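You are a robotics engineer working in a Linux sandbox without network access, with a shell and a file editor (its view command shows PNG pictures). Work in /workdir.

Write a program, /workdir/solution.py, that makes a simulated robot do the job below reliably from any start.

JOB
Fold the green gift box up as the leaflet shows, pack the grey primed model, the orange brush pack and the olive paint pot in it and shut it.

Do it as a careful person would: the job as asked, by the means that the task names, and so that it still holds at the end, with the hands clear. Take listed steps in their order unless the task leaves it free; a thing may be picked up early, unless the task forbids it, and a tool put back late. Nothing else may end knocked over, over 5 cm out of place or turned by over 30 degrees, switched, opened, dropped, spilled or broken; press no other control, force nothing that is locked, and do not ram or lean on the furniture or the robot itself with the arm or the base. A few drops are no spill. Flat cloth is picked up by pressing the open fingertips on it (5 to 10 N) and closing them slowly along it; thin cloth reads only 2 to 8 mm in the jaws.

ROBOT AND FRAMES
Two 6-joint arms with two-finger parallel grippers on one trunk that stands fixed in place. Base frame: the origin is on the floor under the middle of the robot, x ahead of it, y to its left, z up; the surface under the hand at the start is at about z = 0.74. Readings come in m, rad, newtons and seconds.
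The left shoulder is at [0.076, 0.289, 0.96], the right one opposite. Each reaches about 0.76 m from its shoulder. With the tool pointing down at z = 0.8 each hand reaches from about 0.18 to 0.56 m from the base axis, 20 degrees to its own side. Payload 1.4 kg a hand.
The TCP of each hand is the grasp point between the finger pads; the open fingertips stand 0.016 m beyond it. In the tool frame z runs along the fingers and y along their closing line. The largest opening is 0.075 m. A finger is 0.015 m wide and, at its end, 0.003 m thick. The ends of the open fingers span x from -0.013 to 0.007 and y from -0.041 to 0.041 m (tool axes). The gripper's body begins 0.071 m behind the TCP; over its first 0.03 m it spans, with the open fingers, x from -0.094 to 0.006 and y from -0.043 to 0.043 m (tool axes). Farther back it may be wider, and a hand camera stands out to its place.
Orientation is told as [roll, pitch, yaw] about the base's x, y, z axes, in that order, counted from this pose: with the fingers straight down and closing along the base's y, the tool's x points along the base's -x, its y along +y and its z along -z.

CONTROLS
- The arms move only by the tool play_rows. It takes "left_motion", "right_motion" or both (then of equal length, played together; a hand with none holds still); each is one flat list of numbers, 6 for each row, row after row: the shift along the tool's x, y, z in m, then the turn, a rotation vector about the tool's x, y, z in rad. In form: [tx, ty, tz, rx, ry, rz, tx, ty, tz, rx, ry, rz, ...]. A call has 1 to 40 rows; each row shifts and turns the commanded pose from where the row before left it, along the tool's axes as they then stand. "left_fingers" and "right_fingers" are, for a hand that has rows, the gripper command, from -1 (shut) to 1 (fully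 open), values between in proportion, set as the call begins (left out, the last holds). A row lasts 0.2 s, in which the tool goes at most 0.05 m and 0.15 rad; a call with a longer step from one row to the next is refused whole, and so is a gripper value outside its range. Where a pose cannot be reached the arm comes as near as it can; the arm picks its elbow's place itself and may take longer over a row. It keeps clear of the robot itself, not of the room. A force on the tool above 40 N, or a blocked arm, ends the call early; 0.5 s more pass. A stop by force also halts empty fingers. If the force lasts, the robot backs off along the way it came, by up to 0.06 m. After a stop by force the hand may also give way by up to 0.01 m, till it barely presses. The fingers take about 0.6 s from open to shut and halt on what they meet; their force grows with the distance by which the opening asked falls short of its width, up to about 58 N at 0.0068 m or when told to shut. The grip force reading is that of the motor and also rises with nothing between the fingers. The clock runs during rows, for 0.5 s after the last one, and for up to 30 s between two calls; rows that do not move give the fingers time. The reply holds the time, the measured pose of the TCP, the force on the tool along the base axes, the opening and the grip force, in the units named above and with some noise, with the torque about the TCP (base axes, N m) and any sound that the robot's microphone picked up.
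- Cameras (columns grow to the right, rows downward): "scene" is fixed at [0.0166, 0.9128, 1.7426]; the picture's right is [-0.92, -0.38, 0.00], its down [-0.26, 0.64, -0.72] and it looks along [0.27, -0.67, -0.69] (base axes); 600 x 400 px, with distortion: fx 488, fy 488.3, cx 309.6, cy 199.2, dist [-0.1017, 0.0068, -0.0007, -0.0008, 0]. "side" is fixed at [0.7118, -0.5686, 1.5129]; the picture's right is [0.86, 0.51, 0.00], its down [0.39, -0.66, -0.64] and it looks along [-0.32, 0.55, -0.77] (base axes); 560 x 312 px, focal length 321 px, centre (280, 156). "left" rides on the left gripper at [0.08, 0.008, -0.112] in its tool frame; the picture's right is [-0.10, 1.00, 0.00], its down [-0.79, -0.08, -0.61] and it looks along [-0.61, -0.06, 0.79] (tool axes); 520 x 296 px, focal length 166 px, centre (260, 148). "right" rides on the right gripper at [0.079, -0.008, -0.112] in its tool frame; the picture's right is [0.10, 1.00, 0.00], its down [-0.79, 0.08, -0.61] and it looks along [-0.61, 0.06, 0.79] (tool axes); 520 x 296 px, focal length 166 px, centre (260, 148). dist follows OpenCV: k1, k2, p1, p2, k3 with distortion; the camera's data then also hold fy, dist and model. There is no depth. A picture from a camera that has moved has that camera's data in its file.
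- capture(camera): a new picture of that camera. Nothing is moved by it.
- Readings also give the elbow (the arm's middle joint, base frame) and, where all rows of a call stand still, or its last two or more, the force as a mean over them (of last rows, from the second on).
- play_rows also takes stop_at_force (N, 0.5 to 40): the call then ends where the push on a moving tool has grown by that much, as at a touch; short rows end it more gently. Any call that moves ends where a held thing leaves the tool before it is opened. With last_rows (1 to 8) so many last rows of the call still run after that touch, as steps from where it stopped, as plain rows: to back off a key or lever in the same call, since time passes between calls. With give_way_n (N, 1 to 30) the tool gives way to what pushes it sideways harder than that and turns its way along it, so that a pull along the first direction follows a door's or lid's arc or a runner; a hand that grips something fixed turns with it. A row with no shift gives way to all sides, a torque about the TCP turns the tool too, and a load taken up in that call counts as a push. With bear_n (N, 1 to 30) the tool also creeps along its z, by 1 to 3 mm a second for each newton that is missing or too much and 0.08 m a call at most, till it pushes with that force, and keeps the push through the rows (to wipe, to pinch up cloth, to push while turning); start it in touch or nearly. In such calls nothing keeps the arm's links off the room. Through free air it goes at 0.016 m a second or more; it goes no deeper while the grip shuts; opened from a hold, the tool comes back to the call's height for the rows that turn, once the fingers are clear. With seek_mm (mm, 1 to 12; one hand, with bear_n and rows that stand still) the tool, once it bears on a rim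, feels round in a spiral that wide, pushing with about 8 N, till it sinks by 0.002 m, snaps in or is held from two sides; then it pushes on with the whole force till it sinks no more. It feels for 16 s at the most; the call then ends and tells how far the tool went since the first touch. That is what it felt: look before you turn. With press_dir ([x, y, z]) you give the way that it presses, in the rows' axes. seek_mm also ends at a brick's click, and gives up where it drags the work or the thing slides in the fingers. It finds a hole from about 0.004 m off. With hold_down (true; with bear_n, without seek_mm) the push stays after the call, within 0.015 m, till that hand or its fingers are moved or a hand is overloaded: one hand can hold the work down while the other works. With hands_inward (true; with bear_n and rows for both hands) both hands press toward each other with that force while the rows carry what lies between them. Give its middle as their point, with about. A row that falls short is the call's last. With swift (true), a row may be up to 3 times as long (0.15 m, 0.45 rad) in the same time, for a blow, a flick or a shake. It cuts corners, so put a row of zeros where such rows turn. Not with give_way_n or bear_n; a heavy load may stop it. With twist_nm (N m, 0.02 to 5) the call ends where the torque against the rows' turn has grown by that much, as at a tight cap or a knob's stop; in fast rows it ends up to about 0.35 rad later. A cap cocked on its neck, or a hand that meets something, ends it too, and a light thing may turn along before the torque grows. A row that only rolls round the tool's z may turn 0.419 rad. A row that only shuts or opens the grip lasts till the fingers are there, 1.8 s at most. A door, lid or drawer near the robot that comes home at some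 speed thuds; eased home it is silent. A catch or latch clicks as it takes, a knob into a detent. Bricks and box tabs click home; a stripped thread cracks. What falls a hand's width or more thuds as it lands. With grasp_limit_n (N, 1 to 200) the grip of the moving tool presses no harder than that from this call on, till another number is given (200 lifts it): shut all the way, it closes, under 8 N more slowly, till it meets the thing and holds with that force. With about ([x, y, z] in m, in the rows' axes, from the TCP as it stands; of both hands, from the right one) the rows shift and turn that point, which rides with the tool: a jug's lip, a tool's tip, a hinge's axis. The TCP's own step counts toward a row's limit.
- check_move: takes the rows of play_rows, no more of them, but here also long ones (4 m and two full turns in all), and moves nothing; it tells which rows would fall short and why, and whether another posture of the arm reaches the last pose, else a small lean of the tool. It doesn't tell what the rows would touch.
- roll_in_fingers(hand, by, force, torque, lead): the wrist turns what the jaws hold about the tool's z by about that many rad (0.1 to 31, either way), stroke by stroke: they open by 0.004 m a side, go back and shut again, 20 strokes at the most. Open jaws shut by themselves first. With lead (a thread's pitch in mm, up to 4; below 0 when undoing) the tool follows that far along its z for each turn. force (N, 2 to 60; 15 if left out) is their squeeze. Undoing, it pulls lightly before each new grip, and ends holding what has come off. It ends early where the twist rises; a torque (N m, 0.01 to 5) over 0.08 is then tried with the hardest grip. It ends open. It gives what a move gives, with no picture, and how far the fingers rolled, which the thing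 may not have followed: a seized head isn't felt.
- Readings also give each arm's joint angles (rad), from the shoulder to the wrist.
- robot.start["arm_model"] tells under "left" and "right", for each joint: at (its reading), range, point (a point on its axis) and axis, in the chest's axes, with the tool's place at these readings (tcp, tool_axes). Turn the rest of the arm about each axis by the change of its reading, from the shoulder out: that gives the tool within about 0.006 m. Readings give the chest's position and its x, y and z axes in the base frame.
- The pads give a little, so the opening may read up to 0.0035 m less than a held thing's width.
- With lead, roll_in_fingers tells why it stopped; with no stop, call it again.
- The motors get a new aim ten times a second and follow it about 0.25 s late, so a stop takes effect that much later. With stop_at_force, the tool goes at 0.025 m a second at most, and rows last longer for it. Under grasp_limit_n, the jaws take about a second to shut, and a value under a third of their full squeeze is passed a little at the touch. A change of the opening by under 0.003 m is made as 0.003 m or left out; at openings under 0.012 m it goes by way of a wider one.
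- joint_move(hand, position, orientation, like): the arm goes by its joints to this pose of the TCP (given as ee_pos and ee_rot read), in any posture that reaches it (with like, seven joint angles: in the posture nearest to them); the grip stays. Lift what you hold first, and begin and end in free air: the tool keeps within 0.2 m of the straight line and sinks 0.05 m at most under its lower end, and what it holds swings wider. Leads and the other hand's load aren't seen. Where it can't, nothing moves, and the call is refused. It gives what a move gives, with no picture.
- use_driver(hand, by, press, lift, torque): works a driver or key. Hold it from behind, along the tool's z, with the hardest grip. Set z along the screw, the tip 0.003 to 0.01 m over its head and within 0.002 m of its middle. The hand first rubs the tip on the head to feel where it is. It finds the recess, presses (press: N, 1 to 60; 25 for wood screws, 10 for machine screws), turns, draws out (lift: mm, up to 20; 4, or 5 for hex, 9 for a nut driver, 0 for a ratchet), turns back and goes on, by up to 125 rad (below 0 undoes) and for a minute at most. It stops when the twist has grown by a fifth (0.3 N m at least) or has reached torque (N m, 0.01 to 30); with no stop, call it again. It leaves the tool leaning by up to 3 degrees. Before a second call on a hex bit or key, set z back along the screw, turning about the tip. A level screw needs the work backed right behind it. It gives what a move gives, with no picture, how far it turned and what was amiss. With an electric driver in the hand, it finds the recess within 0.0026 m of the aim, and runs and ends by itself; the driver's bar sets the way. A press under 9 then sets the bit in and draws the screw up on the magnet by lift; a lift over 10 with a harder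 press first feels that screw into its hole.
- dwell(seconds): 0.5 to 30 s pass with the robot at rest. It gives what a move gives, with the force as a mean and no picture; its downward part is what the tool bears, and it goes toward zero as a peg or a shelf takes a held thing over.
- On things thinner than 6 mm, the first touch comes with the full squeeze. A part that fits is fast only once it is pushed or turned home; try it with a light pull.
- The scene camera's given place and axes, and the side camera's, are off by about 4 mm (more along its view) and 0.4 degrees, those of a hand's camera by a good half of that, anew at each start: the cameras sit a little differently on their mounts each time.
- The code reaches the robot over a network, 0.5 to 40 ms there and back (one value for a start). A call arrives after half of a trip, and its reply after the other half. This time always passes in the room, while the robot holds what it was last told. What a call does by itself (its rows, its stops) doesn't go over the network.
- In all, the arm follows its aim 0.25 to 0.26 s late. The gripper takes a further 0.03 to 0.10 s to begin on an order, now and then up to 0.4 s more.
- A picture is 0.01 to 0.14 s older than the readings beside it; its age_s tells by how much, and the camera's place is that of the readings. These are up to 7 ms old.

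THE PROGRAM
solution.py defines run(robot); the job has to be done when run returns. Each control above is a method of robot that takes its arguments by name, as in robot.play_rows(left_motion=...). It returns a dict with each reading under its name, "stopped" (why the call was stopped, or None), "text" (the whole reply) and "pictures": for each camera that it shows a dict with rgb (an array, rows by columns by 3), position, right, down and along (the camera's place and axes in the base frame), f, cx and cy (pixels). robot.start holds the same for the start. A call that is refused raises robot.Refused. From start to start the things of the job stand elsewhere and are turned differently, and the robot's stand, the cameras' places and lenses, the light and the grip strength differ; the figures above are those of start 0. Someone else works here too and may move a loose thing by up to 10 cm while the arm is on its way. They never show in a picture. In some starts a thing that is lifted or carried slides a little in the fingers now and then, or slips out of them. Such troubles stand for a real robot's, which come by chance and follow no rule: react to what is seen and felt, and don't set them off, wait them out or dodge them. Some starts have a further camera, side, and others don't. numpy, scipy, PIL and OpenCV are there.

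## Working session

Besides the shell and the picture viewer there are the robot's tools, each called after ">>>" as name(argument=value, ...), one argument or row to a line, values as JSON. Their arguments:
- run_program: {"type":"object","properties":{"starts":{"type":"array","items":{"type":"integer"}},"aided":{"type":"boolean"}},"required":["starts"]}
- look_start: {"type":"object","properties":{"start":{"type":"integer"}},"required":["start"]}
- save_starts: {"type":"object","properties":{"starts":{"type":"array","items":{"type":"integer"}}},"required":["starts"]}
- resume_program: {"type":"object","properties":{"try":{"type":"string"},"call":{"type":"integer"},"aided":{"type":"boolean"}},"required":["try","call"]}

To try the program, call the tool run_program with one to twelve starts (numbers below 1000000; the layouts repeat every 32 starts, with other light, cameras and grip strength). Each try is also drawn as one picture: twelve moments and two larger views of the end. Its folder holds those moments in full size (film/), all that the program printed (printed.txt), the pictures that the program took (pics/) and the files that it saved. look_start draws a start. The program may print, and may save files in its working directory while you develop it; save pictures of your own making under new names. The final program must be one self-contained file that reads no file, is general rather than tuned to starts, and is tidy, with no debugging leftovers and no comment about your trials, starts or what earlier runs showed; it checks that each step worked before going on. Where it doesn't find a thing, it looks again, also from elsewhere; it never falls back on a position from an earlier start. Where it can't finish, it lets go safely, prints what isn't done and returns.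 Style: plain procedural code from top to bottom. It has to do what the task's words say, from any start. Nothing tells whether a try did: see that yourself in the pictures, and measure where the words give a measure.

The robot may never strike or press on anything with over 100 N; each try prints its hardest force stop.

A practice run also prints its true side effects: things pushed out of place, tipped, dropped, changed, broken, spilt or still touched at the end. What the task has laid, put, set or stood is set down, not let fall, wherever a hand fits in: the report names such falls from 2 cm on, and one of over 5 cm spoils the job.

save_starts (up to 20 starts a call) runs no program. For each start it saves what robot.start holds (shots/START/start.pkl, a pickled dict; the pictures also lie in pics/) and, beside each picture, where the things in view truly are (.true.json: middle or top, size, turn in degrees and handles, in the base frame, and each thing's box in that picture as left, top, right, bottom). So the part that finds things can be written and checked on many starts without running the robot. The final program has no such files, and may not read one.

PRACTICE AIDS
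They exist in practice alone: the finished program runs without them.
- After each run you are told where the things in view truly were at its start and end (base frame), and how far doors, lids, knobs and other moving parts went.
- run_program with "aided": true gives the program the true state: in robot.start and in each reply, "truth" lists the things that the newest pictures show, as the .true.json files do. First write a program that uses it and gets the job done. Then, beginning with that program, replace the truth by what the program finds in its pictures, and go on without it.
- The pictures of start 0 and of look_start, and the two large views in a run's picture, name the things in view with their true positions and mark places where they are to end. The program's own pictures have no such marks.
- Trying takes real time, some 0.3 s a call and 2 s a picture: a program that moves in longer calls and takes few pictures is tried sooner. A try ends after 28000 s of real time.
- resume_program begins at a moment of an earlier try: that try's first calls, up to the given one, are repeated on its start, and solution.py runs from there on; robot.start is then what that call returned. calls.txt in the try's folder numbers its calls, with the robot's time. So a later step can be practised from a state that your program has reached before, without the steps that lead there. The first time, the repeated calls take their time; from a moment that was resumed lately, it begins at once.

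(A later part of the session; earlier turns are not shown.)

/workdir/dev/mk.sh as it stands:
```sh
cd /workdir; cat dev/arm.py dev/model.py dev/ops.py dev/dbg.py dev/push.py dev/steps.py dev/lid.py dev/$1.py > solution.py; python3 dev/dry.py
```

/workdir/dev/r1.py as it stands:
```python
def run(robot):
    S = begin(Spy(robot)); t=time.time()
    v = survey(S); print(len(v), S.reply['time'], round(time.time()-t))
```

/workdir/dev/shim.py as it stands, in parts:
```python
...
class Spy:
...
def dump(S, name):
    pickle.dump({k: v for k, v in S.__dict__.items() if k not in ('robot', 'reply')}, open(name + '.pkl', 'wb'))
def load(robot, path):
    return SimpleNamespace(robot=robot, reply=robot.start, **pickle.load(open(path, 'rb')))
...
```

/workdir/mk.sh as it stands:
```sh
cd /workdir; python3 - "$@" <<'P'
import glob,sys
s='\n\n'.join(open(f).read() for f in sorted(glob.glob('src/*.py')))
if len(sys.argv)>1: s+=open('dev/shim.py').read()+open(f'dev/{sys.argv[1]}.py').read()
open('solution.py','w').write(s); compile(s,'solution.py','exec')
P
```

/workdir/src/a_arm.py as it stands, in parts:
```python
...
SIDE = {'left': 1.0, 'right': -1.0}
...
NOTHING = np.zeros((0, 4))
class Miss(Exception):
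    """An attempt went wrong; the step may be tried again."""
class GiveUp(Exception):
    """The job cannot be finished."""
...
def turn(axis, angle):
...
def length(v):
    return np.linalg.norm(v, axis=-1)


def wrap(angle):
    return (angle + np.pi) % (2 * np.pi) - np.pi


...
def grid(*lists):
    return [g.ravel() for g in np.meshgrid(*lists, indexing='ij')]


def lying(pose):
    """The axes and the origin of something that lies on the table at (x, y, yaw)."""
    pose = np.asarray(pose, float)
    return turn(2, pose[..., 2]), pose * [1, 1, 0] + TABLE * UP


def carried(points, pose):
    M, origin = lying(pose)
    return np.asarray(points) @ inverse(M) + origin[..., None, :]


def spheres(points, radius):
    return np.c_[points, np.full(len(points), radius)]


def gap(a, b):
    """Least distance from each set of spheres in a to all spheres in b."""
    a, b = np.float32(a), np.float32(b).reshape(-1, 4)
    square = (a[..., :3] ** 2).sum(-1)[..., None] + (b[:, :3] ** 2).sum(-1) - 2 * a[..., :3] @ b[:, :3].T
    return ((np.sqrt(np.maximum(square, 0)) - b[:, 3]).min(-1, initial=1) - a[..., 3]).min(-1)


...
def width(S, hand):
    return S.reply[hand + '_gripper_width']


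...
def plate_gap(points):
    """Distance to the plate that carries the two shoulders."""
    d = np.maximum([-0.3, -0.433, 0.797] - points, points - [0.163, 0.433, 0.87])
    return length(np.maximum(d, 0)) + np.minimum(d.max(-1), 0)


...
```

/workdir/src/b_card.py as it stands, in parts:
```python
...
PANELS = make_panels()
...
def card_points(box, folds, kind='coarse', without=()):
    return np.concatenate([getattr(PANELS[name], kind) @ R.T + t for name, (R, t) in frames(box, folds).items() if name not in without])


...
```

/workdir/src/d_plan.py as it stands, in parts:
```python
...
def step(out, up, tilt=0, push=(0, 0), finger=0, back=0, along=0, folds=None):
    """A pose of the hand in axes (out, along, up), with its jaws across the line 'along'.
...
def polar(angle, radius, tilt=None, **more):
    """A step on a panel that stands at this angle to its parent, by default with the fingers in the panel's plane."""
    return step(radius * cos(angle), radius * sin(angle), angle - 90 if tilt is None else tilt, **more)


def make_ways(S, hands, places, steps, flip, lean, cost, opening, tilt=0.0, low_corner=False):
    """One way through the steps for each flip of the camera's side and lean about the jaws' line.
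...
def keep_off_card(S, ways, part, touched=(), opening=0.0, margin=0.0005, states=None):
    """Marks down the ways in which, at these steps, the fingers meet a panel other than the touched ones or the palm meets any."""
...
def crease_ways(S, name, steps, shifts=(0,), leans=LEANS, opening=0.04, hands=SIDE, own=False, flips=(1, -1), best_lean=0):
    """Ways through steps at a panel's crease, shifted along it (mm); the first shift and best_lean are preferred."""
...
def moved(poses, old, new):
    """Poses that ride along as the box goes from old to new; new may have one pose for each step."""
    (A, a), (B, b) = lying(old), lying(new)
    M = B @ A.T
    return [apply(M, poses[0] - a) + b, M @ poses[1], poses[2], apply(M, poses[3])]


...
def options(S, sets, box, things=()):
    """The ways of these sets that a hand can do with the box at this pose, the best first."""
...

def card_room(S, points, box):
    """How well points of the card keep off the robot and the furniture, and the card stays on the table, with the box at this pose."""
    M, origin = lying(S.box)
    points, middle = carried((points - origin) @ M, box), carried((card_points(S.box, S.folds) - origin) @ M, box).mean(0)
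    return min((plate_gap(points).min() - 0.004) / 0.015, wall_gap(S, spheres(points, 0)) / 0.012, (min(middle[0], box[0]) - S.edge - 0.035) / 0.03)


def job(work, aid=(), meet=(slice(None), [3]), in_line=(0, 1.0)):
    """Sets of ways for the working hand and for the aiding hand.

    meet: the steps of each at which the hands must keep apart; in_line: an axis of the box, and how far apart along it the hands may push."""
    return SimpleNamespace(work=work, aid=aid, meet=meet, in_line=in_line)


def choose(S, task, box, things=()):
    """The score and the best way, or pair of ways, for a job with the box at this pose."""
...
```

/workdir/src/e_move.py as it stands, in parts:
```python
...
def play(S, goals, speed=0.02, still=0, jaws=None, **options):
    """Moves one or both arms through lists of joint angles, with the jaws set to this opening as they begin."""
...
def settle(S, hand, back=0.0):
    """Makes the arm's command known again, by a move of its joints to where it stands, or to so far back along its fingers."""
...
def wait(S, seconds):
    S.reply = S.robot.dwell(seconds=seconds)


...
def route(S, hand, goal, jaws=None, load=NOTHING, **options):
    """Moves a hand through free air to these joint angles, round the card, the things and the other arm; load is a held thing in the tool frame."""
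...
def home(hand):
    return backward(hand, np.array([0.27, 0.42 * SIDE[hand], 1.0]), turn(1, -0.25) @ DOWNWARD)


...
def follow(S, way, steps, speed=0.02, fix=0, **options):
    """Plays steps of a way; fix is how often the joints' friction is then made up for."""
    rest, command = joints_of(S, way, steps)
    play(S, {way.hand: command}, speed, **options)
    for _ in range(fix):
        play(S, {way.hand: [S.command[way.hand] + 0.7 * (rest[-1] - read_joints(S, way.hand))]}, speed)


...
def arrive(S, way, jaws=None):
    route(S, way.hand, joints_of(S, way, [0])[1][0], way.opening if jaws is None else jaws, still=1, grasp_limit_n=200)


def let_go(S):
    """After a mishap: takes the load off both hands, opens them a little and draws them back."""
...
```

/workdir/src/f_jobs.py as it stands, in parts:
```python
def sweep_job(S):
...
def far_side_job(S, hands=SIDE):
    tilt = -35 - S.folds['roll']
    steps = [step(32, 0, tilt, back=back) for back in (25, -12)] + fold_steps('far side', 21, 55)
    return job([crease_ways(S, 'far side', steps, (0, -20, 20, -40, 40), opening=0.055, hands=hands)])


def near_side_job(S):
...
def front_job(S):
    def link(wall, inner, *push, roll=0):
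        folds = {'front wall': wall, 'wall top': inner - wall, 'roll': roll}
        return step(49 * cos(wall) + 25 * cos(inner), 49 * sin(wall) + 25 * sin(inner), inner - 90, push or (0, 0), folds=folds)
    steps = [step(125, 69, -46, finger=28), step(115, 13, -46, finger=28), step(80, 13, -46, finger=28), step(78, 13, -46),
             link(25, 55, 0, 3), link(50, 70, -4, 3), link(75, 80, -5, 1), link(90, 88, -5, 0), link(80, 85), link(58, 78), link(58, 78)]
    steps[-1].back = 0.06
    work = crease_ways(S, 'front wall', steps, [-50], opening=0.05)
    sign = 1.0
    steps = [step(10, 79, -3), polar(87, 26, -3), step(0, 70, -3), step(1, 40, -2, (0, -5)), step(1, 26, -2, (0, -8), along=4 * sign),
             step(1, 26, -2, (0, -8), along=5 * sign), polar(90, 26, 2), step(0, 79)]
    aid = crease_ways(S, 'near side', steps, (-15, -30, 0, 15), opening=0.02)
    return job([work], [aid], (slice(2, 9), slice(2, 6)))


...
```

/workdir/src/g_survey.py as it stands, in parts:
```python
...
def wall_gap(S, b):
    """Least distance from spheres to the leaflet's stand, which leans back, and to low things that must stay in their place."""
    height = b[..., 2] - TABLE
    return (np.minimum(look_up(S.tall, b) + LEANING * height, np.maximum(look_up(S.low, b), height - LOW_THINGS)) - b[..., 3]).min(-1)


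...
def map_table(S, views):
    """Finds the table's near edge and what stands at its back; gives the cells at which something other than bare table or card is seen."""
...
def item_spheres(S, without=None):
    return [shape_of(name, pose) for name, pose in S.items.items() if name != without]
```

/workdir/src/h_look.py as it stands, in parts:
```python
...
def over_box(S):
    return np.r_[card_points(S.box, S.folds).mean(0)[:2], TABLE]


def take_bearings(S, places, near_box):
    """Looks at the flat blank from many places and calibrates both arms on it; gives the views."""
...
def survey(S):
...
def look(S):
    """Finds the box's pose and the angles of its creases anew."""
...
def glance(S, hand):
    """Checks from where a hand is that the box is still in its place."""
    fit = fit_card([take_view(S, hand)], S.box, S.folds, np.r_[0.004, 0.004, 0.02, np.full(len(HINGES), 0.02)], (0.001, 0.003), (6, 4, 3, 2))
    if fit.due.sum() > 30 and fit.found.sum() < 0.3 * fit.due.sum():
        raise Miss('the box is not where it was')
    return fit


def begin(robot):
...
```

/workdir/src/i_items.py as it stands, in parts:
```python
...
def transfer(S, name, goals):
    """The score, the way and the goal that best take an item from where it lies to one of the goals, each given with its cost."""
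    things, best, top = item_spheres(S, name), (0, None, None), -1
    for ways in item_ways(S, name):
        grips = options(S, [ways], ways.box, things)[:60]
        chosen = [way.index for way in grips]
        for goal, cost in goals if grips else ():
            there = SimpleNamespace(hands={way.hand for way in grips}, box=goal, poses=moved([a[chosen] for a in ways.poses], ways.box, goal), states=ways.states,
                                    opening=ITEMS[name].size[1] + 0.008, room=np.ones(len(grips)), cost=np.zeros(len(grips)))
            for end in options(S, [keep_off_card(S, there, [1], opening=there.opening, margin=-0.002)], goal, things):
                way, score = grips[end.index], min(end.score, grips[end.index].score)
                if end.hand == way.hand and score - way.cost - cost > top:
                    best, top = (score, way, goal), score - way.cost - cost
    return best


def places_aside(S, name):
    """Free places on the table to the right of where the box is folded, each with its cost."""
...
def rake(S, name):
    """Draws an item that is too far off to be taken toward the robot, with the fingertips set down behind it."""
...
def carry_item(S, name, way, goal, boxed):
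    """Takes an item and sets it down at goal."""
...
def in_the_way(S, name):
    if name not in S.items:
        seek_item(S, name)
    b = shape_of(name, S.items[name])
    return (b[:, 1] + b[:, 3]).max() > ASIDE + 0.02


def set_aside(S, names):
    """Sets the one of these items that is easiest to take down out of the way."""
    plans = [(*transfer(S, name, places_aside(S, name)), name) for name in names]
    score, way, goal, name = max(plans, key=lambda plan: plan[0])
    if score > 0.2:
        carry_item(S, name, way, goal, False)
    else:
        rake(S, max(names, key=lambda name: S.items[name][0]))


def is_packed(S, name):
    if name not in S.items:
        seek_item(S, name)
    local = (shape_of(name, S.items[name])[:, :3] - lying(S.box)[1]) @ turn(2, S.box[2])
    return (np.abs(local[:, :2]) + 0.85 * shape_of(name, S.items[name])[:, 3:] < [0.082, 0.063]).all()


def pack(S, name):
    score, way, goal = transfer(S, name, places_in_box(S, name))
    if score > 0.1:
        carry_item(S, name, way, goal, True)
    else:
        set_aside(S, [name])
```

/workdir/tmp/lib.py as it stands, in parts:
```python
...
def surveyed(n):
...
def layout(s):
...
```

```bash
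cd /workdir; python3 - <<'E'
s=open('src/i_items.py').read()
s=s.replace("things, best, top = item_spheres(S, name), (0, None, None), -1","things, best, top = [b - [0, 0, 0, 0.004] for b in item_spheres(S, name)], (0, None, None), -9")
s=s.replace("""    plans = [(*transfer(S, name, places_aside(S, name)), name) for name in names]
    score, way, goal, name = max(plans, key=lambda plan: plan[0])
    if score > 0.2:
        carry_item(S, name, way, goal, False)
    else:
        rake(S, max(names, key=lambda name: S.items[name][0]))
""","""    plans = [(*transfer(S, name, places_aside(S, name)), name) for name in names]
    score, way, goal, name = max(plans, key=lambda plan: min(plan[0], 0.4))
    if score > 0.2:
        carry_item(S, name, way, goal, False)
    else:
        rake(S, max(names, key=lambda name: S.items[name][0]))
""").replace("Sets the one of these items that is easiest to take down out of the way.","Sets the first of these items that can be taken down out of the way.")
open('src/i_items.py','w').write(s)

s=open('src/f_jobs.py').read()
s=s.replace("""    sign = 1.0
""","").replace("along=4 * sign","along=4").replace("along=5 * sign","along=5")
open('src/f_jobs.py','w').write(s)
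E
cat > src/j_box.py <<'E'
# ---------------------------------------------------------------- moving the box

ENOUGH = 0.45


def usual_place(S, stage):
    """Where both hands reach best for the sides (stage 0), the walls (1) and the lid (2)."""
    x, y, yaw = ((0.41, 0.085, 33), (0.4, 0.04, -5), (0.42, 0.04, 17))[stage]
    return np.array([max(x, S.edge + 0.105), y, np.radians(yaw)])


def best_place(S, tasks, usual):
    """The pose of the box, not far from the usual one, at which the hardest of these jobs is easiest."""
    things, known, best = item_spheres(S), {}, (0, 0, 0)

    def merit(k):
        if k not in known:
            score = min(choose(S, task, usual + np.multiply(k, [0.015, 0.02, 0.12]), things)[0] for task in tasks)
            known[k] = min(score, 0.7) - 0.025 * length(k), score
        return known[k]

    moves = sorted(zip(*grid(range(-4, 4), range(-3, 3), range(-3, 3))), key=length)
    for k in moves:
        if 0.7 - 0.025 * length(k) < merit(best)[0] or (len(known) > 90 and merit(best)[1] > 0.25):
            break
        best = max(best, k, key=merit)
    return merit(best)[1], usual + np.multiply(best, [0.015, 0.02, 0.12])


def box_path(S, goal):
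    """Poses that lead the box to goal, turning it about the middle of the card."""
    middle = (over_box(S) - lying(S.box)[1]) @ turn(2, S.box[2])
    ends = [np.r_[carried([middle], pose)[0, :2], yaw] for pose, yaw in ((S.box, S.box[2]), (goal, S.box[2] + wrap(goal[2] - S.box[2])))]
    return np.array([np.r_[carried([-middle], pose)[0, :2], pose[2]] for pose in np.linspace(*ends, 5)])


def path_room(S, path):
    points, things = card_points(S.box, S.folds, 'outline'), np.concatenate([NOTHING, *item_spheres(S)])
    rooms = [min(card_room(S, points, pose), gap(spheres(moved_points(S, card_points(S.box, S.folds), pose), 0), things) / 0.012) for pose in path]
    return min(rooms[1:]) - min(rooms[0] - 0.3, 0)


def slide_holds(S, path):
    """Two holds, well apart, with which the hands can slide the card along path; None if there are none."""
    spots = np.array([(x, y, 0) for x in (0, -60, 60) for y in (-155, -100, -40, 40, 100, 165, 240)]) / 1000
    k, line, flip, lean = grid(np.arange(len(spots)), np.arange(4) * np.pi / 4, (1, -1), np.radians([0, -18, 18, -34, 34, -47, 47]))
    points = carried(spots, path)[:, k]
    steps = [step(0, 60), step(0, 11), step(0, 3, push=(0, -4))] + [step(0, 3, push=(0, -11))] * 7 + [step(0, 3), step(0, 60)]
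    ways = make_ways(S, SIDE, [(points[j], turn(2, line)) for j in (0, 0, 0, 0, 0, 1, 2, 3, 4, 4, 4, 4)], steps, flip, lean, 0.3 * np.abs(lean), 0.0, low_corner=True)
    heading = np.gradient(points, axis=0).transpose(1, 0, 2)
    ways.poses[3][:, 4:9] += 4.6 * heading / np.maximum(length(heading), 0.002)[..., None]
    best = {}
    for way in options(S, [keep_off_card(S, ways, [0, 3], margin=0.003)], S.box, item_spheres(S)):
        best.setdefault((way.hand, k[way.index]), []).append(way)
    pairs = []
    for a, b in ((a, b) for (h, i), A in best.items() for (g, j), B in best.items() if h < g and length(spots[i] - spots[j]) > 0.11 for a in A[:2] for b in B[:2]):
        score = min(a.score, b.score, *[(gap(a.shape[:, j].reshape(-1, 4), b.shape[:, j]) - 0.015) / 0.03 for j in (3, 6, 9)])
        pairs.append((score > 0.25, score - a.cost - b.cost + 2 * min(length(a.poses[0][3] - b.poses[0][3]), 0.25), len(pairs), (a, b)))
    return max(pairs)[3] if pairs and max(pairs)[0] else None


def slide(S, goal):
    """Slides the card toward goal under the fingertips of both hands, as far as they reach in one stroke."""
    change = np.r_[(goal - S.box)[:2], wrap(goal[2] - S.box[2])]
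    middle, most = box_path(S, goal), min(1.2, 0.8 / max(abs(change[2]), 0.01))
    for share in most * np.array([1, 0.8, 0.6, 0.4, 0.25]):
        for aside in ((0, 0), (-0.03, 0), (0, -0.04), (-0.06, 0), (0.03, 0), (-0.03, -0.06), (0, 0.04))[:1 if share > 0.9 else None]:
            pivot = np.r_[over_box(S)[:2] + share * (moved_points(S, over_box(S), middle[-1]) - over_box(S))[:2] + aside, S.box[2] + share * change[2]]
            path = box_path(S, np.r_[carried([(lying(S.box)[1] - over_box(S)) @ turn(2, S.box[2])], pivot)[0, :2], pivot[2]])
            holds = path_room(S, path) > 0.2 and slide_holds(S, path)
            if holds:
                for way in holds:
                    make_room(S, way)
                    pin(S, way)
                together(S, [(way, range(4, 12)) for way in holds], [0.015] + [0.006] * 4 + [0.015, 0.025, 0.03])
                S.box = path[3] + 0.3 * (path[4] - path[3])
                return
    raise GiveUp('the blank cannot be slid to where it can be folded')


def drag(S, goal):
    """Draws the box to goal by a wall that stands; False if none can be held all the way."""
    path, sets = box_path(S, goal), []
    for name in ['front wall'] if S.folds['inner wall'] > 60 else [name for name in SIDES if S.folds[name] > 60]:
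        grip = [step(-3.3, 25, back=back) if name == 'front wall' else polar(S.folds[name], 28, back=back) for back in [55] + [0] * 5 + [55]]
        ways = crease_ways(S, name, grip, (0, -25, 25), range(-30, 31, 15), 0.04)
        keep_off_card(S, ways, [1], [name, 'wall top', 'inner wall', 'near front ear', 'far front ear'], 0.04)
        ways.poses = moved(ways.poses, S.box, path[[0, 0, 1, 2, 3, 4, 4]])
        sets.append(ways)
    for way in options(S, sets, S.box, item_spheres(S))[:1] if path_room(S, path) > 0 else ():
        if way.score > 0.25:
            make_room(S, way)
            arrive(S, way)
            follow(S, way, [1], fix=1)
            grip_card(S, way, 1)
            follow(S, way, range(2, 6), 0.012, fix=1)
            play(S, {way.hand: [S.command[way.hand]]}, still=2, jaws=0.035)
            follow(S, way, [6])
            S.box = path[-1]
            return True
    return False


def move_box(S, goal):
    for _ in range(10):
        if length((goal - S.box)[:2]) < 0.008 and abs(wrap(goal[2] - S.box[2])) < 0.06:
            return
        if not drag(S, goal):
            slide(S, goal)
        look(S)


def prepare(S, stage, make, *details):
    """The ways to do a job, after the box is moved to a better place for it if need be."""
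    for _ in range(3):
        task = make(S, *details)
        score, ways = choose(S, task, S.box, item_spheres(S))
        if score >= ENOUGH:
            break
        better, goal = best_place(S, [task], usual_place(S, stage))
        if better < score + 0.12 and score > 0.1 or better <= 0:
            break
        move_box(S, goal)
        ways = []
    if not ways:
        score, ways = choose(S, make(S, *details), S.box, item_spheres(S))
    if not ways:
        raise GiveUp('the hands do not reach the box as they must')
    for way in ways:
        make_room(S, way)
    return ways
E
cat > src/k_fold.py <<'E'
# ---------------------------------------------------------------- folding

SIDES = ('far side', 'near side')
EARS = ('far front ear', 'near front ear', 'far back ear', 'near back ear')


def pin(S, way):
    arrive(S, way)
    follow(S, way, [1], 0.03, fix=1)
    follow(S, way, [2, 3], (0.004, 0.02))


def unpin(S, way):
    follow(S, way, [2, 1, 0], (0.03, 0.01, 0.03))


def grip_card(S, way, k, speed=0.02, still=3):
    follow(S, way, [k], speed, jaws=0, still=still, grasp_limit_n=200)
    if width(S, way.hand) < 0.0008:
        raise Miss('the fingers missed the card')


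def release(S, way, jaws):
    play(S, {way.hand: [S.command[way.hand]]}, still=2, jaws=jaws)


def expect(S, name, angle):
    S.creased.add(name)
    S.folds[name] = angle


def fold_over(S, way, name, first):
    """Turns a gripped side up and well past upright, brings it back and lets it go."""
    expect(S, name, 67)
    follow(S, way, range(first, first + 5), 0.012, still=10)
    follow(S, way, range(first + 5, first + 8))
    release(S, way, 0.04)
    follow(S, way, [first + 8])


def raise_far_side(S):
    """The near side is pinned and the blank tipped up on that crease by its far edge, which then stays up high enough to be gripped."""
    work, aid = prepare(S, 0, sweep_job)
    pin(S, aid)
    arrive(S, work)
    glance(S, work.hand)
    follow(S, work, [1, 2], (0.03, 0.004))
    follow(S, work, range(3, 12), 0.012, still=8)
    follow(S, work, range(12, 16), 0.015)
    expect(S, 'near side', 13)
    S.folds['roll'] = 13
    try:
        for grip in options(S, far_side_job(S, [work.hand]).work, S.box)[:1]:
            follow(S, grip, [0], jaws=grip.opening)
            follow(S, grip, [1])
            grip_card(S, grip, 1)
            unpin(S, aid)
            S.folds['roll'] = 0
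            route(S, aid.hand, home(aid.hand))
            fold_over(S, grip, 'far side', 2)
    finally:
        S.folds['roll'] = 0


def raise_near_side(S):
    way, = prepare(S, 0, near_side_job)
    arrive(S, way)
    glance(S, way.hand)
    follow(S, way, [1], 0.03, fix=1)
    follow(S, way, [2, 3], (0.004, 0.008))
    grip_card(S, way, 4)
    fold_over(S, way, 'near side', 5)


def press_side(S, name):
    """Presses a side far inward for a while, so that it springs back no further than upright."""
    work, aid = prepare(S, 0, press_job, name)
    pin(S, aid)
    arrive(S, work)
    follow(S, work, range(1, 6), 0.015)
    wait(S, 28)
    expect(S, name, 90)
    for ear in EARS:
        if PANELS[ear].parent == name:
            expect(S, ear, -20)
    follow(S, work, range(6, 10), 0.025)
    unpin(S, aid)


def fold_ear(S, name, top):
    work, aid = prepare(S, 1, ear_job, name, top)
    pin(S, aid)
    arrive(S, work, 0.075 if S.folds[name] < 30 else 0.04)
    glance(S, work.hand)
    follow(S, work, [1])
    grip_card(S, work, 2, 0.006, 2)
    expect(S, name, 0.6 * top)
    follow(S, work, range(3, 7), 0.015, still=2)
    wait(S, 20)
    follow(S, work, [7, 8])
    release(S, work, 0.024)
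    follow(S, work, [9], 0.03)
    unpin(S, aid)


def raise_front(S):
    """One hand lifts the box by its near side, so that the other gets a finger under the inner wall and can draw the front wall up."""
    work, aid = prepare(S, 1, front_job)
    arrive(S, aid, 0.045)
    glance(S, aid.hand)
    follow(S, aid, [1])
    grip_card(S, aid, 1)
    follow(S, aid, [2])
    arrive(S, work)
    follow(S, work, [1], fix=1)
    follow(S, work, [2], 0.01)
    grip_card(S, work, 3)
    for name, angle in (('front wall', 56), ('wall top', 5), ('inner wall', 5)):
        expect(S, name, angle)
    together(S, [(aid, [3, 4]), (work, [4, 5])], still=1)
    together(S, [(aid, [5, 5]), (work, [6, 7])], still=4)
    wait(S, 25)
    follow(S, work, [8, 9])
    release(S, work, 0.04)
    follow(S, work, [10])
    follow(S, aid, [6], still=2)
    release(S, aid, 0.04)
    follow(S, aid, [7])


def straighten(S, name):
    way, = prepare(S, 1, upright_job, name, 94)
    arrive(S, way)
    follow(S, way, [1])
    grip_card(S, way, 2, still=5)
    release(S, way, 0.03)
    follow(S, way, [0])


def roll_in(S):
    """Pushes the front wall upright, rolls the inner wall over the ears, squeezes the two together and presses the tabs into the floor."""
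    work, aid = prepare(S, 1, roll_job)
    pin(S, aid)
    arrive(S, work)
    follow(S, work, [1, 2])
    follow(S, work, range(3, 9), 0.01)
    wait(S, 10)
    for name in ('front wall', 'wall top', 'inner wall', 'near front ear', 'far front ear'):
        expect(S, name, 90)
    S.sounds = ''
    follow(S, work, [9], 0.008, still=2)
    follow(S, work, [10], 0.012, still=1)
    follow(S, work, [11], 0.006, jaws=0, grasp_limit_n=24, still=12)
    follow(S, work, [12], 0.01, still=4)
    follow(S, work, [13])
    release(S, work, 0.02)
    follow(S, work, [14])
    follow(S, work, [15], jaws=0, grasp_limit_n=200, still=2, fix=1)
    for k in (16, 17, 18):
        if 'click' not in S.sounds:
            follow(S, work, [k], 0.01, still=2)
    follow(S, work, [19, 20])
    unpin(S, aid)


def hold_wall(S, way):
    arrive(S, way)
    follow(S, way, [1], fix=1)
    grip_card(S, way, 1)


def leave_wall(S, way):
    follow(S, way, [1])
    release(S, way, 0.035)
    follow(S, way, [0])


def raise_back(S):
    """One hand tips the tray on its front crease, so that the other can take the flap and draw lid and back wall up."""
    work, aid = prepare(S, 1, back_job)
    hold_wall(S, aid)
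    follow(S, aid, [2, 3], 0.015, still=2)
    S.folds['pitch'] = 25
    try:
        arrive(S, work, 0.075)
    finally:
        del S.folds['pitch']
    follow(S, work, [1], 0.015)
    grip_card(S, work, 1)
    for name, angle in (('back wall', 42), ('lid', 0), ('flap', 0)):
        expect(S, name, angle)
    together(S, [(aid, [4, 5]), (work, [2, 3])])
    follow(S, work, range(4, 8), still=2)
    wait(S, 25)
    follow(S, work, [8, 9])
    release(S, work, 0.05)
    follow(S, work, [10])
    leave_wall(S, aid)


def twist(S, name, top, seconds):
    """Grips a wing or the flap and turns it about its crease to top, while the other hand holds the box down."""
    first = 35 if name == 'flap' and S.folds[name] < 25 else min(S.folds[name] + 45, 100)
    work, aid = prepare(S, 2, twist_job, name, first, top, (0, -30, 30) if name == 'flap' else (0, 20, -22))
    hold_wall(S, aid)
    follow(S, aid, [2])
    arrive(S, work, 0.075)
    follow(S, work, [1], still=1)
    grip_card(S, work, 2, 0.004)
    expect(S, name, (0.59 if seconds else 0.5) * top)
    follow(S, work, [3, 4], still=2)
    if seconds:
        wait(S, seconds)
    follow(S, work, [5, 6])
    release(S, work, 0.03)
    follow(S, work, [7])
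    leave_wall(S, aid)


def shut(S):
    """One hand brings the lid over and presses it down; the other first holds the box and then pushes the flap in behind the inner wall."""
    work, aid = prepare(S, 2, shut_job)
    arrive(S, aid)
    follow(S, aid, [1], still=2, fix=1)
    follow(S, aid, [2, 3], (0.004, 0.02), still=2)
    arrive(S, work, 0.0)
    for name in ('back wall', 'lid', 'flap', 'near wing', 'far wing', 'near back ear', 'far back ear'):
        expect(S, name, 90)
    follow(S, work, range(1, 8), 0.012, still=1)
    follow(S, work, [8], 0.012, jaws=0.072, still=1)
    follow(S, aid, range(4, 8), 0.015)
    follow(S, work, [9, 10], 0.006, still=1)
    for k in range(5):
        together(S, [(work, [11 + k]), (aid, [8 + k])], 0.006, still=1)
    follow(S, aid, [13, 14], 0.015)
    route(S, aid.hand, home(aid.hand), 0.0)
    follow(S, work, [16], 0.012, still=2)
    wait(S, 25)
    follow(S, work, [17, 18], 0.012)
E
cat > src/l_main.py <<'E'
# ---------------------------------------------------------------- the job

def until(S, what, done, action, tries=4, check=look):
    """Does an action, and looks at what came of it, till it has worked."""
    for _ in range(tries):
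        if done():
            return
        try:
            action()
        except Miss:
            let_go(S)
        if check:
            check(S)
    if not done():
        raise GiveUp(f'could not {what}')


def get_ready(S):
    for hand in SIDE:
        settle(S, hand)
        route(S, hand, home(hand), 0.0)
    survey(S)


def clear_table(S):
    until(S, 'set the items aside', lambda: not any(in_the_way(S, name) for name in ITEMS),
          lambda: set_aside(S, [name for name in ITEMS if in_the_way(S, name)]), 12, None)


def place_blank(S):
    look(S)
    move_box(S, best_place(S, [sweep_job(S), near_side_job(S)], usual_place(S, 0))[1])
    take_bearings(S, BLANK_VIEWS, True)


def fold_sides(S):
    until(S, 'raise the far side', lambda: S.folds['far side'] > 45, lambda: raise_far_side(S))
    until(S, 'raise the near side', lambda: S.folds['near side'] > 45, lambda: raise_near_side(S))
    for name in SIDES:
        until(S, 'crease the sides', lambda: S.folds[name] > 84, lambda: press_side(S, name))


def fold_ears(S):
    for name, top, least in zip(EARS, (130, 130, 148, 148), (68, 68, 80, 80)):
        until(S, 'fold the ears in', lambda: S.folds[name] > least, lambda: fold_ear(S, name, top))


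def fold_front(S):
    until(S, 'raise the front wall', lambda: S.folds['front wall'] > 45, lambda: raise_front(S))
    for name in SIDES:
        until(S, 'set the sides upright', lambda: S.folds[name] > 85, lambda: straighten(S, name))


def lock_front(S):
    until(S, 'lock the inner wall', lambda: S.folds['inner wall'] > 75, lambda: roll_in(S))


def fold_back(S):
    until(S, 'raise the back wall', lambda: S.folds['back wall'] > 30, lambda: raise_back(S))


def fold_lid(S):
    for name in ('far wing', 'near wing'):
        until(S, 'fold the wings in', lambda: S.folds[name] > 35, lambda: twist(S, name, 105, 0))
        until(S, 'fold the wings in', lambda: S.folds[name] > 84, lambda: twist(S, name, 152, 20))
    until(S, 'fold the flap in', lambda: S.folds['flap'] > 45, lambda: twist(S, 'flap', 120, 0))


def pack_items(S):
    for name in ITEMS:
        until(S, f'pack the {name}', lambda: is_packed(S, name), lambda: pack(S, name), 8)


def shut_box(S):
    until(S, 'shut the lid', lambda: S.folds['lid'] > 80, lambda: shut(S), 1)


STAGES = (get_ready, clear_table, place_blank, fold_sides, fold_ears, fold_front, lock_front, fold_back, fold_lid, pack_items, shut_box)
E
python3 - <<'E'
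s=open('/workdir/src/d_plan.py').read()
a=s.index("def card_room"); b=s.index("def job(")
s=s[:a]+'''def moved_points(S, points, box):
    M, origin = lying(S.box)
    return carried(np.atleast_2d(points - origin) @ M, box).reshape(np.shape(points))


def card_room(S, points, box):
    """How well points of the card keep off the robot and the furniture, and the card stays on the table, with the box at this pose."""
    points, middle = moved_points(S, points, box), moved_points(S, card_points(S.box, S.folds), box).mean(0)
    return min((plate_gap(points).min() - 0.004) / 0.015, wall_gap(S, spheres(points, 0)) / 0.012, (min(middle[0], box[0]) - S.edge - 0.035) / 0.03)


'''+s[b:]
open('/workdir/src/d_plan.py','w').write(s)
E
cat >> dev/shim.py <<'E'
SHORT={'near side':'NS','far side':'FS','near front ear':'NF','far front ear':'FF','near back ear':'NB','far back ear':'FB','front wall':'FW','wall top':'WT','inner wall':'IW','back wall':'BW','lid':'LID','near wing':'NW','far wing':'FWi','flap':'FL'}
def tname(n): return n.replace('near','left').replace('far','right').replace('wing','lid wing').replace('flap','lid flap')
def say(S, *a):
    print(f"{S.reply['time']:.0f}s", *a, file=S.robot.log, flush=True)
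def report(S):
    T = S.robot.truth; s = f"box {S.box[0]:.3f} {S.box[1]:.3f} {np.degrees(wrap(S.box[2])):.0f}"
    if 'box' in T:
        s += ' off ' + str(np.r_[(S.box[:2] - T['box']['centre'][:2]) * 1e3, np.degrees(wrap(S.box[2] - np.radians(T['box']['yaw'])))].round(1))
    for n, k in SHORT.items():
        t = T.get(tname(n), {}).get('now')
        if n in S.creased or abs(t or 0) > 3: s += f" {k}={S.folds[n]:.0f}" + ('' if t is None or abs(t - S.folds[n]) < 2.5 else f"({t:.0f})")
    return s
def traced(name, after=None):
    f = globals()[name]
    def g(S, *a, **k):
        if not after: say(S, name, *[x.round(3) if isinstance(x, np.ndarray) else x for x in a if isinstance(x, (str, int, np.ndarray))])
        try: r = f(S, *a, **k)
        except (Miss, GiveUp) as e:
            if not getattr(e, 'told', 0): say(S, '!!', type(e).__name__, e, [x.name + ':' + str(x.lineno) for x in traceback.extract_tb(e.__traceback__) if x.name != 'g'][:4]); e.told = 1
            raise
        if after: say(S, ' ', name, after(S, r, *a))
        return r
    globals()[name] = g
for n in ('raise_far_side', 'raise_near_side', 'press_side', 'fold_ear', 'raise_front', 'straighten', 'roll_in', 'raise_back', 'twist', 'shut', 'slide', 'carry_item', 'rake', 'seek_item', 'move_box', 'let_go'): traced(n)
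traced('look', lambda S, r: report(S))
traced('take_bearings', lambda S, r, *a: f"{len(S.rounds[-1])} {report(S)} " + str({h[0]: np.degrees(S.offset[h]).round(1).tolist() for h in SIDE}))
traced('survey', lambda S, r: f"edge {S.edge:.3f} " + str({n: p.round(3).tolist() for n, p in S.items.items()}))
traced('prepare', lambda S, r, *a: ' '.join(f'{w.hand[0]}{w.index}:{w.score:.2f}' for w in r))
traced('best_place', lambda S, r, *a: f'{r[0]:.2f} {r[1]}')
traced('sight_item', lambda S, r, h, n, sp: f'{r*1e3:.0f} {S.items[n]}')
traced('glance', lambda S, r, h: f'{r.found.sum():.0f}/{r.due.sum():.0f} {((r.box - S.box) * [1e3, 1e3, 57]).round(1)}')
traced('grip_card', lambda S, r, w, *a: f'{width(S, w.hand)*1e3:.1f}')
_until = until
def until(S, *a, **k):
    dump(S, f"s{S.robot.n:04d}"); return _until(S, *a, **k)
def go(robot, first=0, last=99, state=None):
    robot = Spy(robot); S = load(robot, state) if state else begin(robot); t = time.time()
    try:
        for k, stage in list(enumerate(STAGES))[first:last + 1]:
            dump(S, f'stage{k}'); say(S, f'## {k} {stage.__name__} call {robot.n} real {time.time() - t:.0f}'); stage(S)
        dump(S, f'stage{k + 1}'); print('done', stage.__name__, robot.n, report(S))
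    except (GiveUp, Miss) as e:
        print('gave up', stage.__name__, e, report(S)); dump(S, 'end')
    return S
E
echo 'def run(robot): go(robot, 0, 3)' > dev/r1.py; ./mk.sh r1; cat > tmp/t.py <<'E'
exec(open('/workdir/tmp/lib.py').read())
S,V=surveyed(87); low=map_table(S,V); S.low=np.ones_like(S.tall); S.items={}
t=time.time(); sc,goal=best_place(S,[sweep_job(S),near_side_job(S)],usual_place(S,0)); print(sc,goal,time.time()-t)
for s in (22,4,26,2,8):
    S=layout(s); S.items={}; S.tall=0.68-CELLS[...,0]; goal=usual_place(S,0)
    def pin(S,w): pass
    def make_room(S,w): pass
    def together(S,p,*a): print('  ',[(w.hand,round(w.score,2),round(w.cost/0.15*57)) for w,_ in p],end='')
    print(s,S.box)
    for k in range(8):
        if length((goal - S.box)[:2]) < 0.008 and abs(wrap(goal[2] - S.box[2])) < 0.06: break
        t=time.time(); slide(S,goal); print(S.box,round(time.time()-t,1))
E
python3 tmp/t.py
```

```text
0.2482290044123254 [0.38  0.125 0.696] 7.381447792053223
22 [0.38  0.076 0.035]
   [('left', np.float64(0.8), 0), ('right', np.float64(0.8), 0)][0.41  0.085 0.571] 0.4
4 [0.422 0.357 0.14 ]
   [('left', np.float64(0.77), 0), ('right', np.float64(0.35), 47)][0.44  0.194 0.399] 1.0
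   [('left', np.float64(0.8), 0), ('right', np.float64(0.8), 0)][0.41  0.086 0.574] 0.2
26 [0.43  0.246 2.618]
   [('left', np.float64(0.8), 0), ('right', np.float64(0.8), 0)][0.446 0.197 1.958] 0.2
   [('left', np.float64(0.8), 0), ('right', np.float64(0.8), 0)][0.44  0.14  1.298] 0.2
   [('left', np.float64(0.8), 0), ('right', np.float64(0.8), 18)][0.413 0.089 0.638] 0.2
   [('left', np.float64(0.8), 0), ('right', np.float64(0.8), 0)][0.41  0.085 0.577] 0.3
2 [0.367 0.29  3.002]
   [('left', np.float64(0.8), 0), ('right', np.float64(0.8), 18)][0.404 0.245 2.342] 0.2
   [('left', np.float64(0.8), 0), ('right', np.float64(0.8), 0)][0.425 0.185 1.682] 0.2
   [('left', np.float64(0.8), 0), ('right', np.float64(0.8), 0)][0.423 0.122 1.022] 0.2
   [('left', np.float64(0.8), 0), ('right', np.float64(0.8), 0)][0.41  0.085 0.58 ] 0.2
8 [0.514 0.098 0.262]
   [('left', np.float64(0.8), 0), ('right', np.float64(0.8), 0)][0.446 0.085 0.573] 0.1
```

```bash
cd /workdir; ls; wc -l src/*.py dev/shim.py dev/r1.py; cat mk.sh
```

```text
dev
mk.sh
pics
runs
shots
solution.py
src
start0
tmp
  230 src/a_arm.py
   80 src/b_card.py
  222 src/c_eyes.py
  146 src/d_plan.py
  158 src/e_move.py
  139 src/f_jobs.py
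  107 src/g_survey.py
  103 src/h_look.py
  159 src/i_items.py
  131 src/j_box.py
  239 src/k_fold.py
   78 src/l_main.py
   72 dev/shim.py
    1 dev/r1.py
 1865 total
cd /workdir; python3 - "$@" <<'P'
import glob,sys
s='\n\n'.join(open(f).read() for f in sorted(glob.glob('src/*.py')))
if len(sys.argv)>1: s+=open('dev/shim.py').read()+open(f'dev/{sys.argv[1]}.py').read()
open('solution.py','w').write(s); compile(s,'solution.py','exec')
P
```

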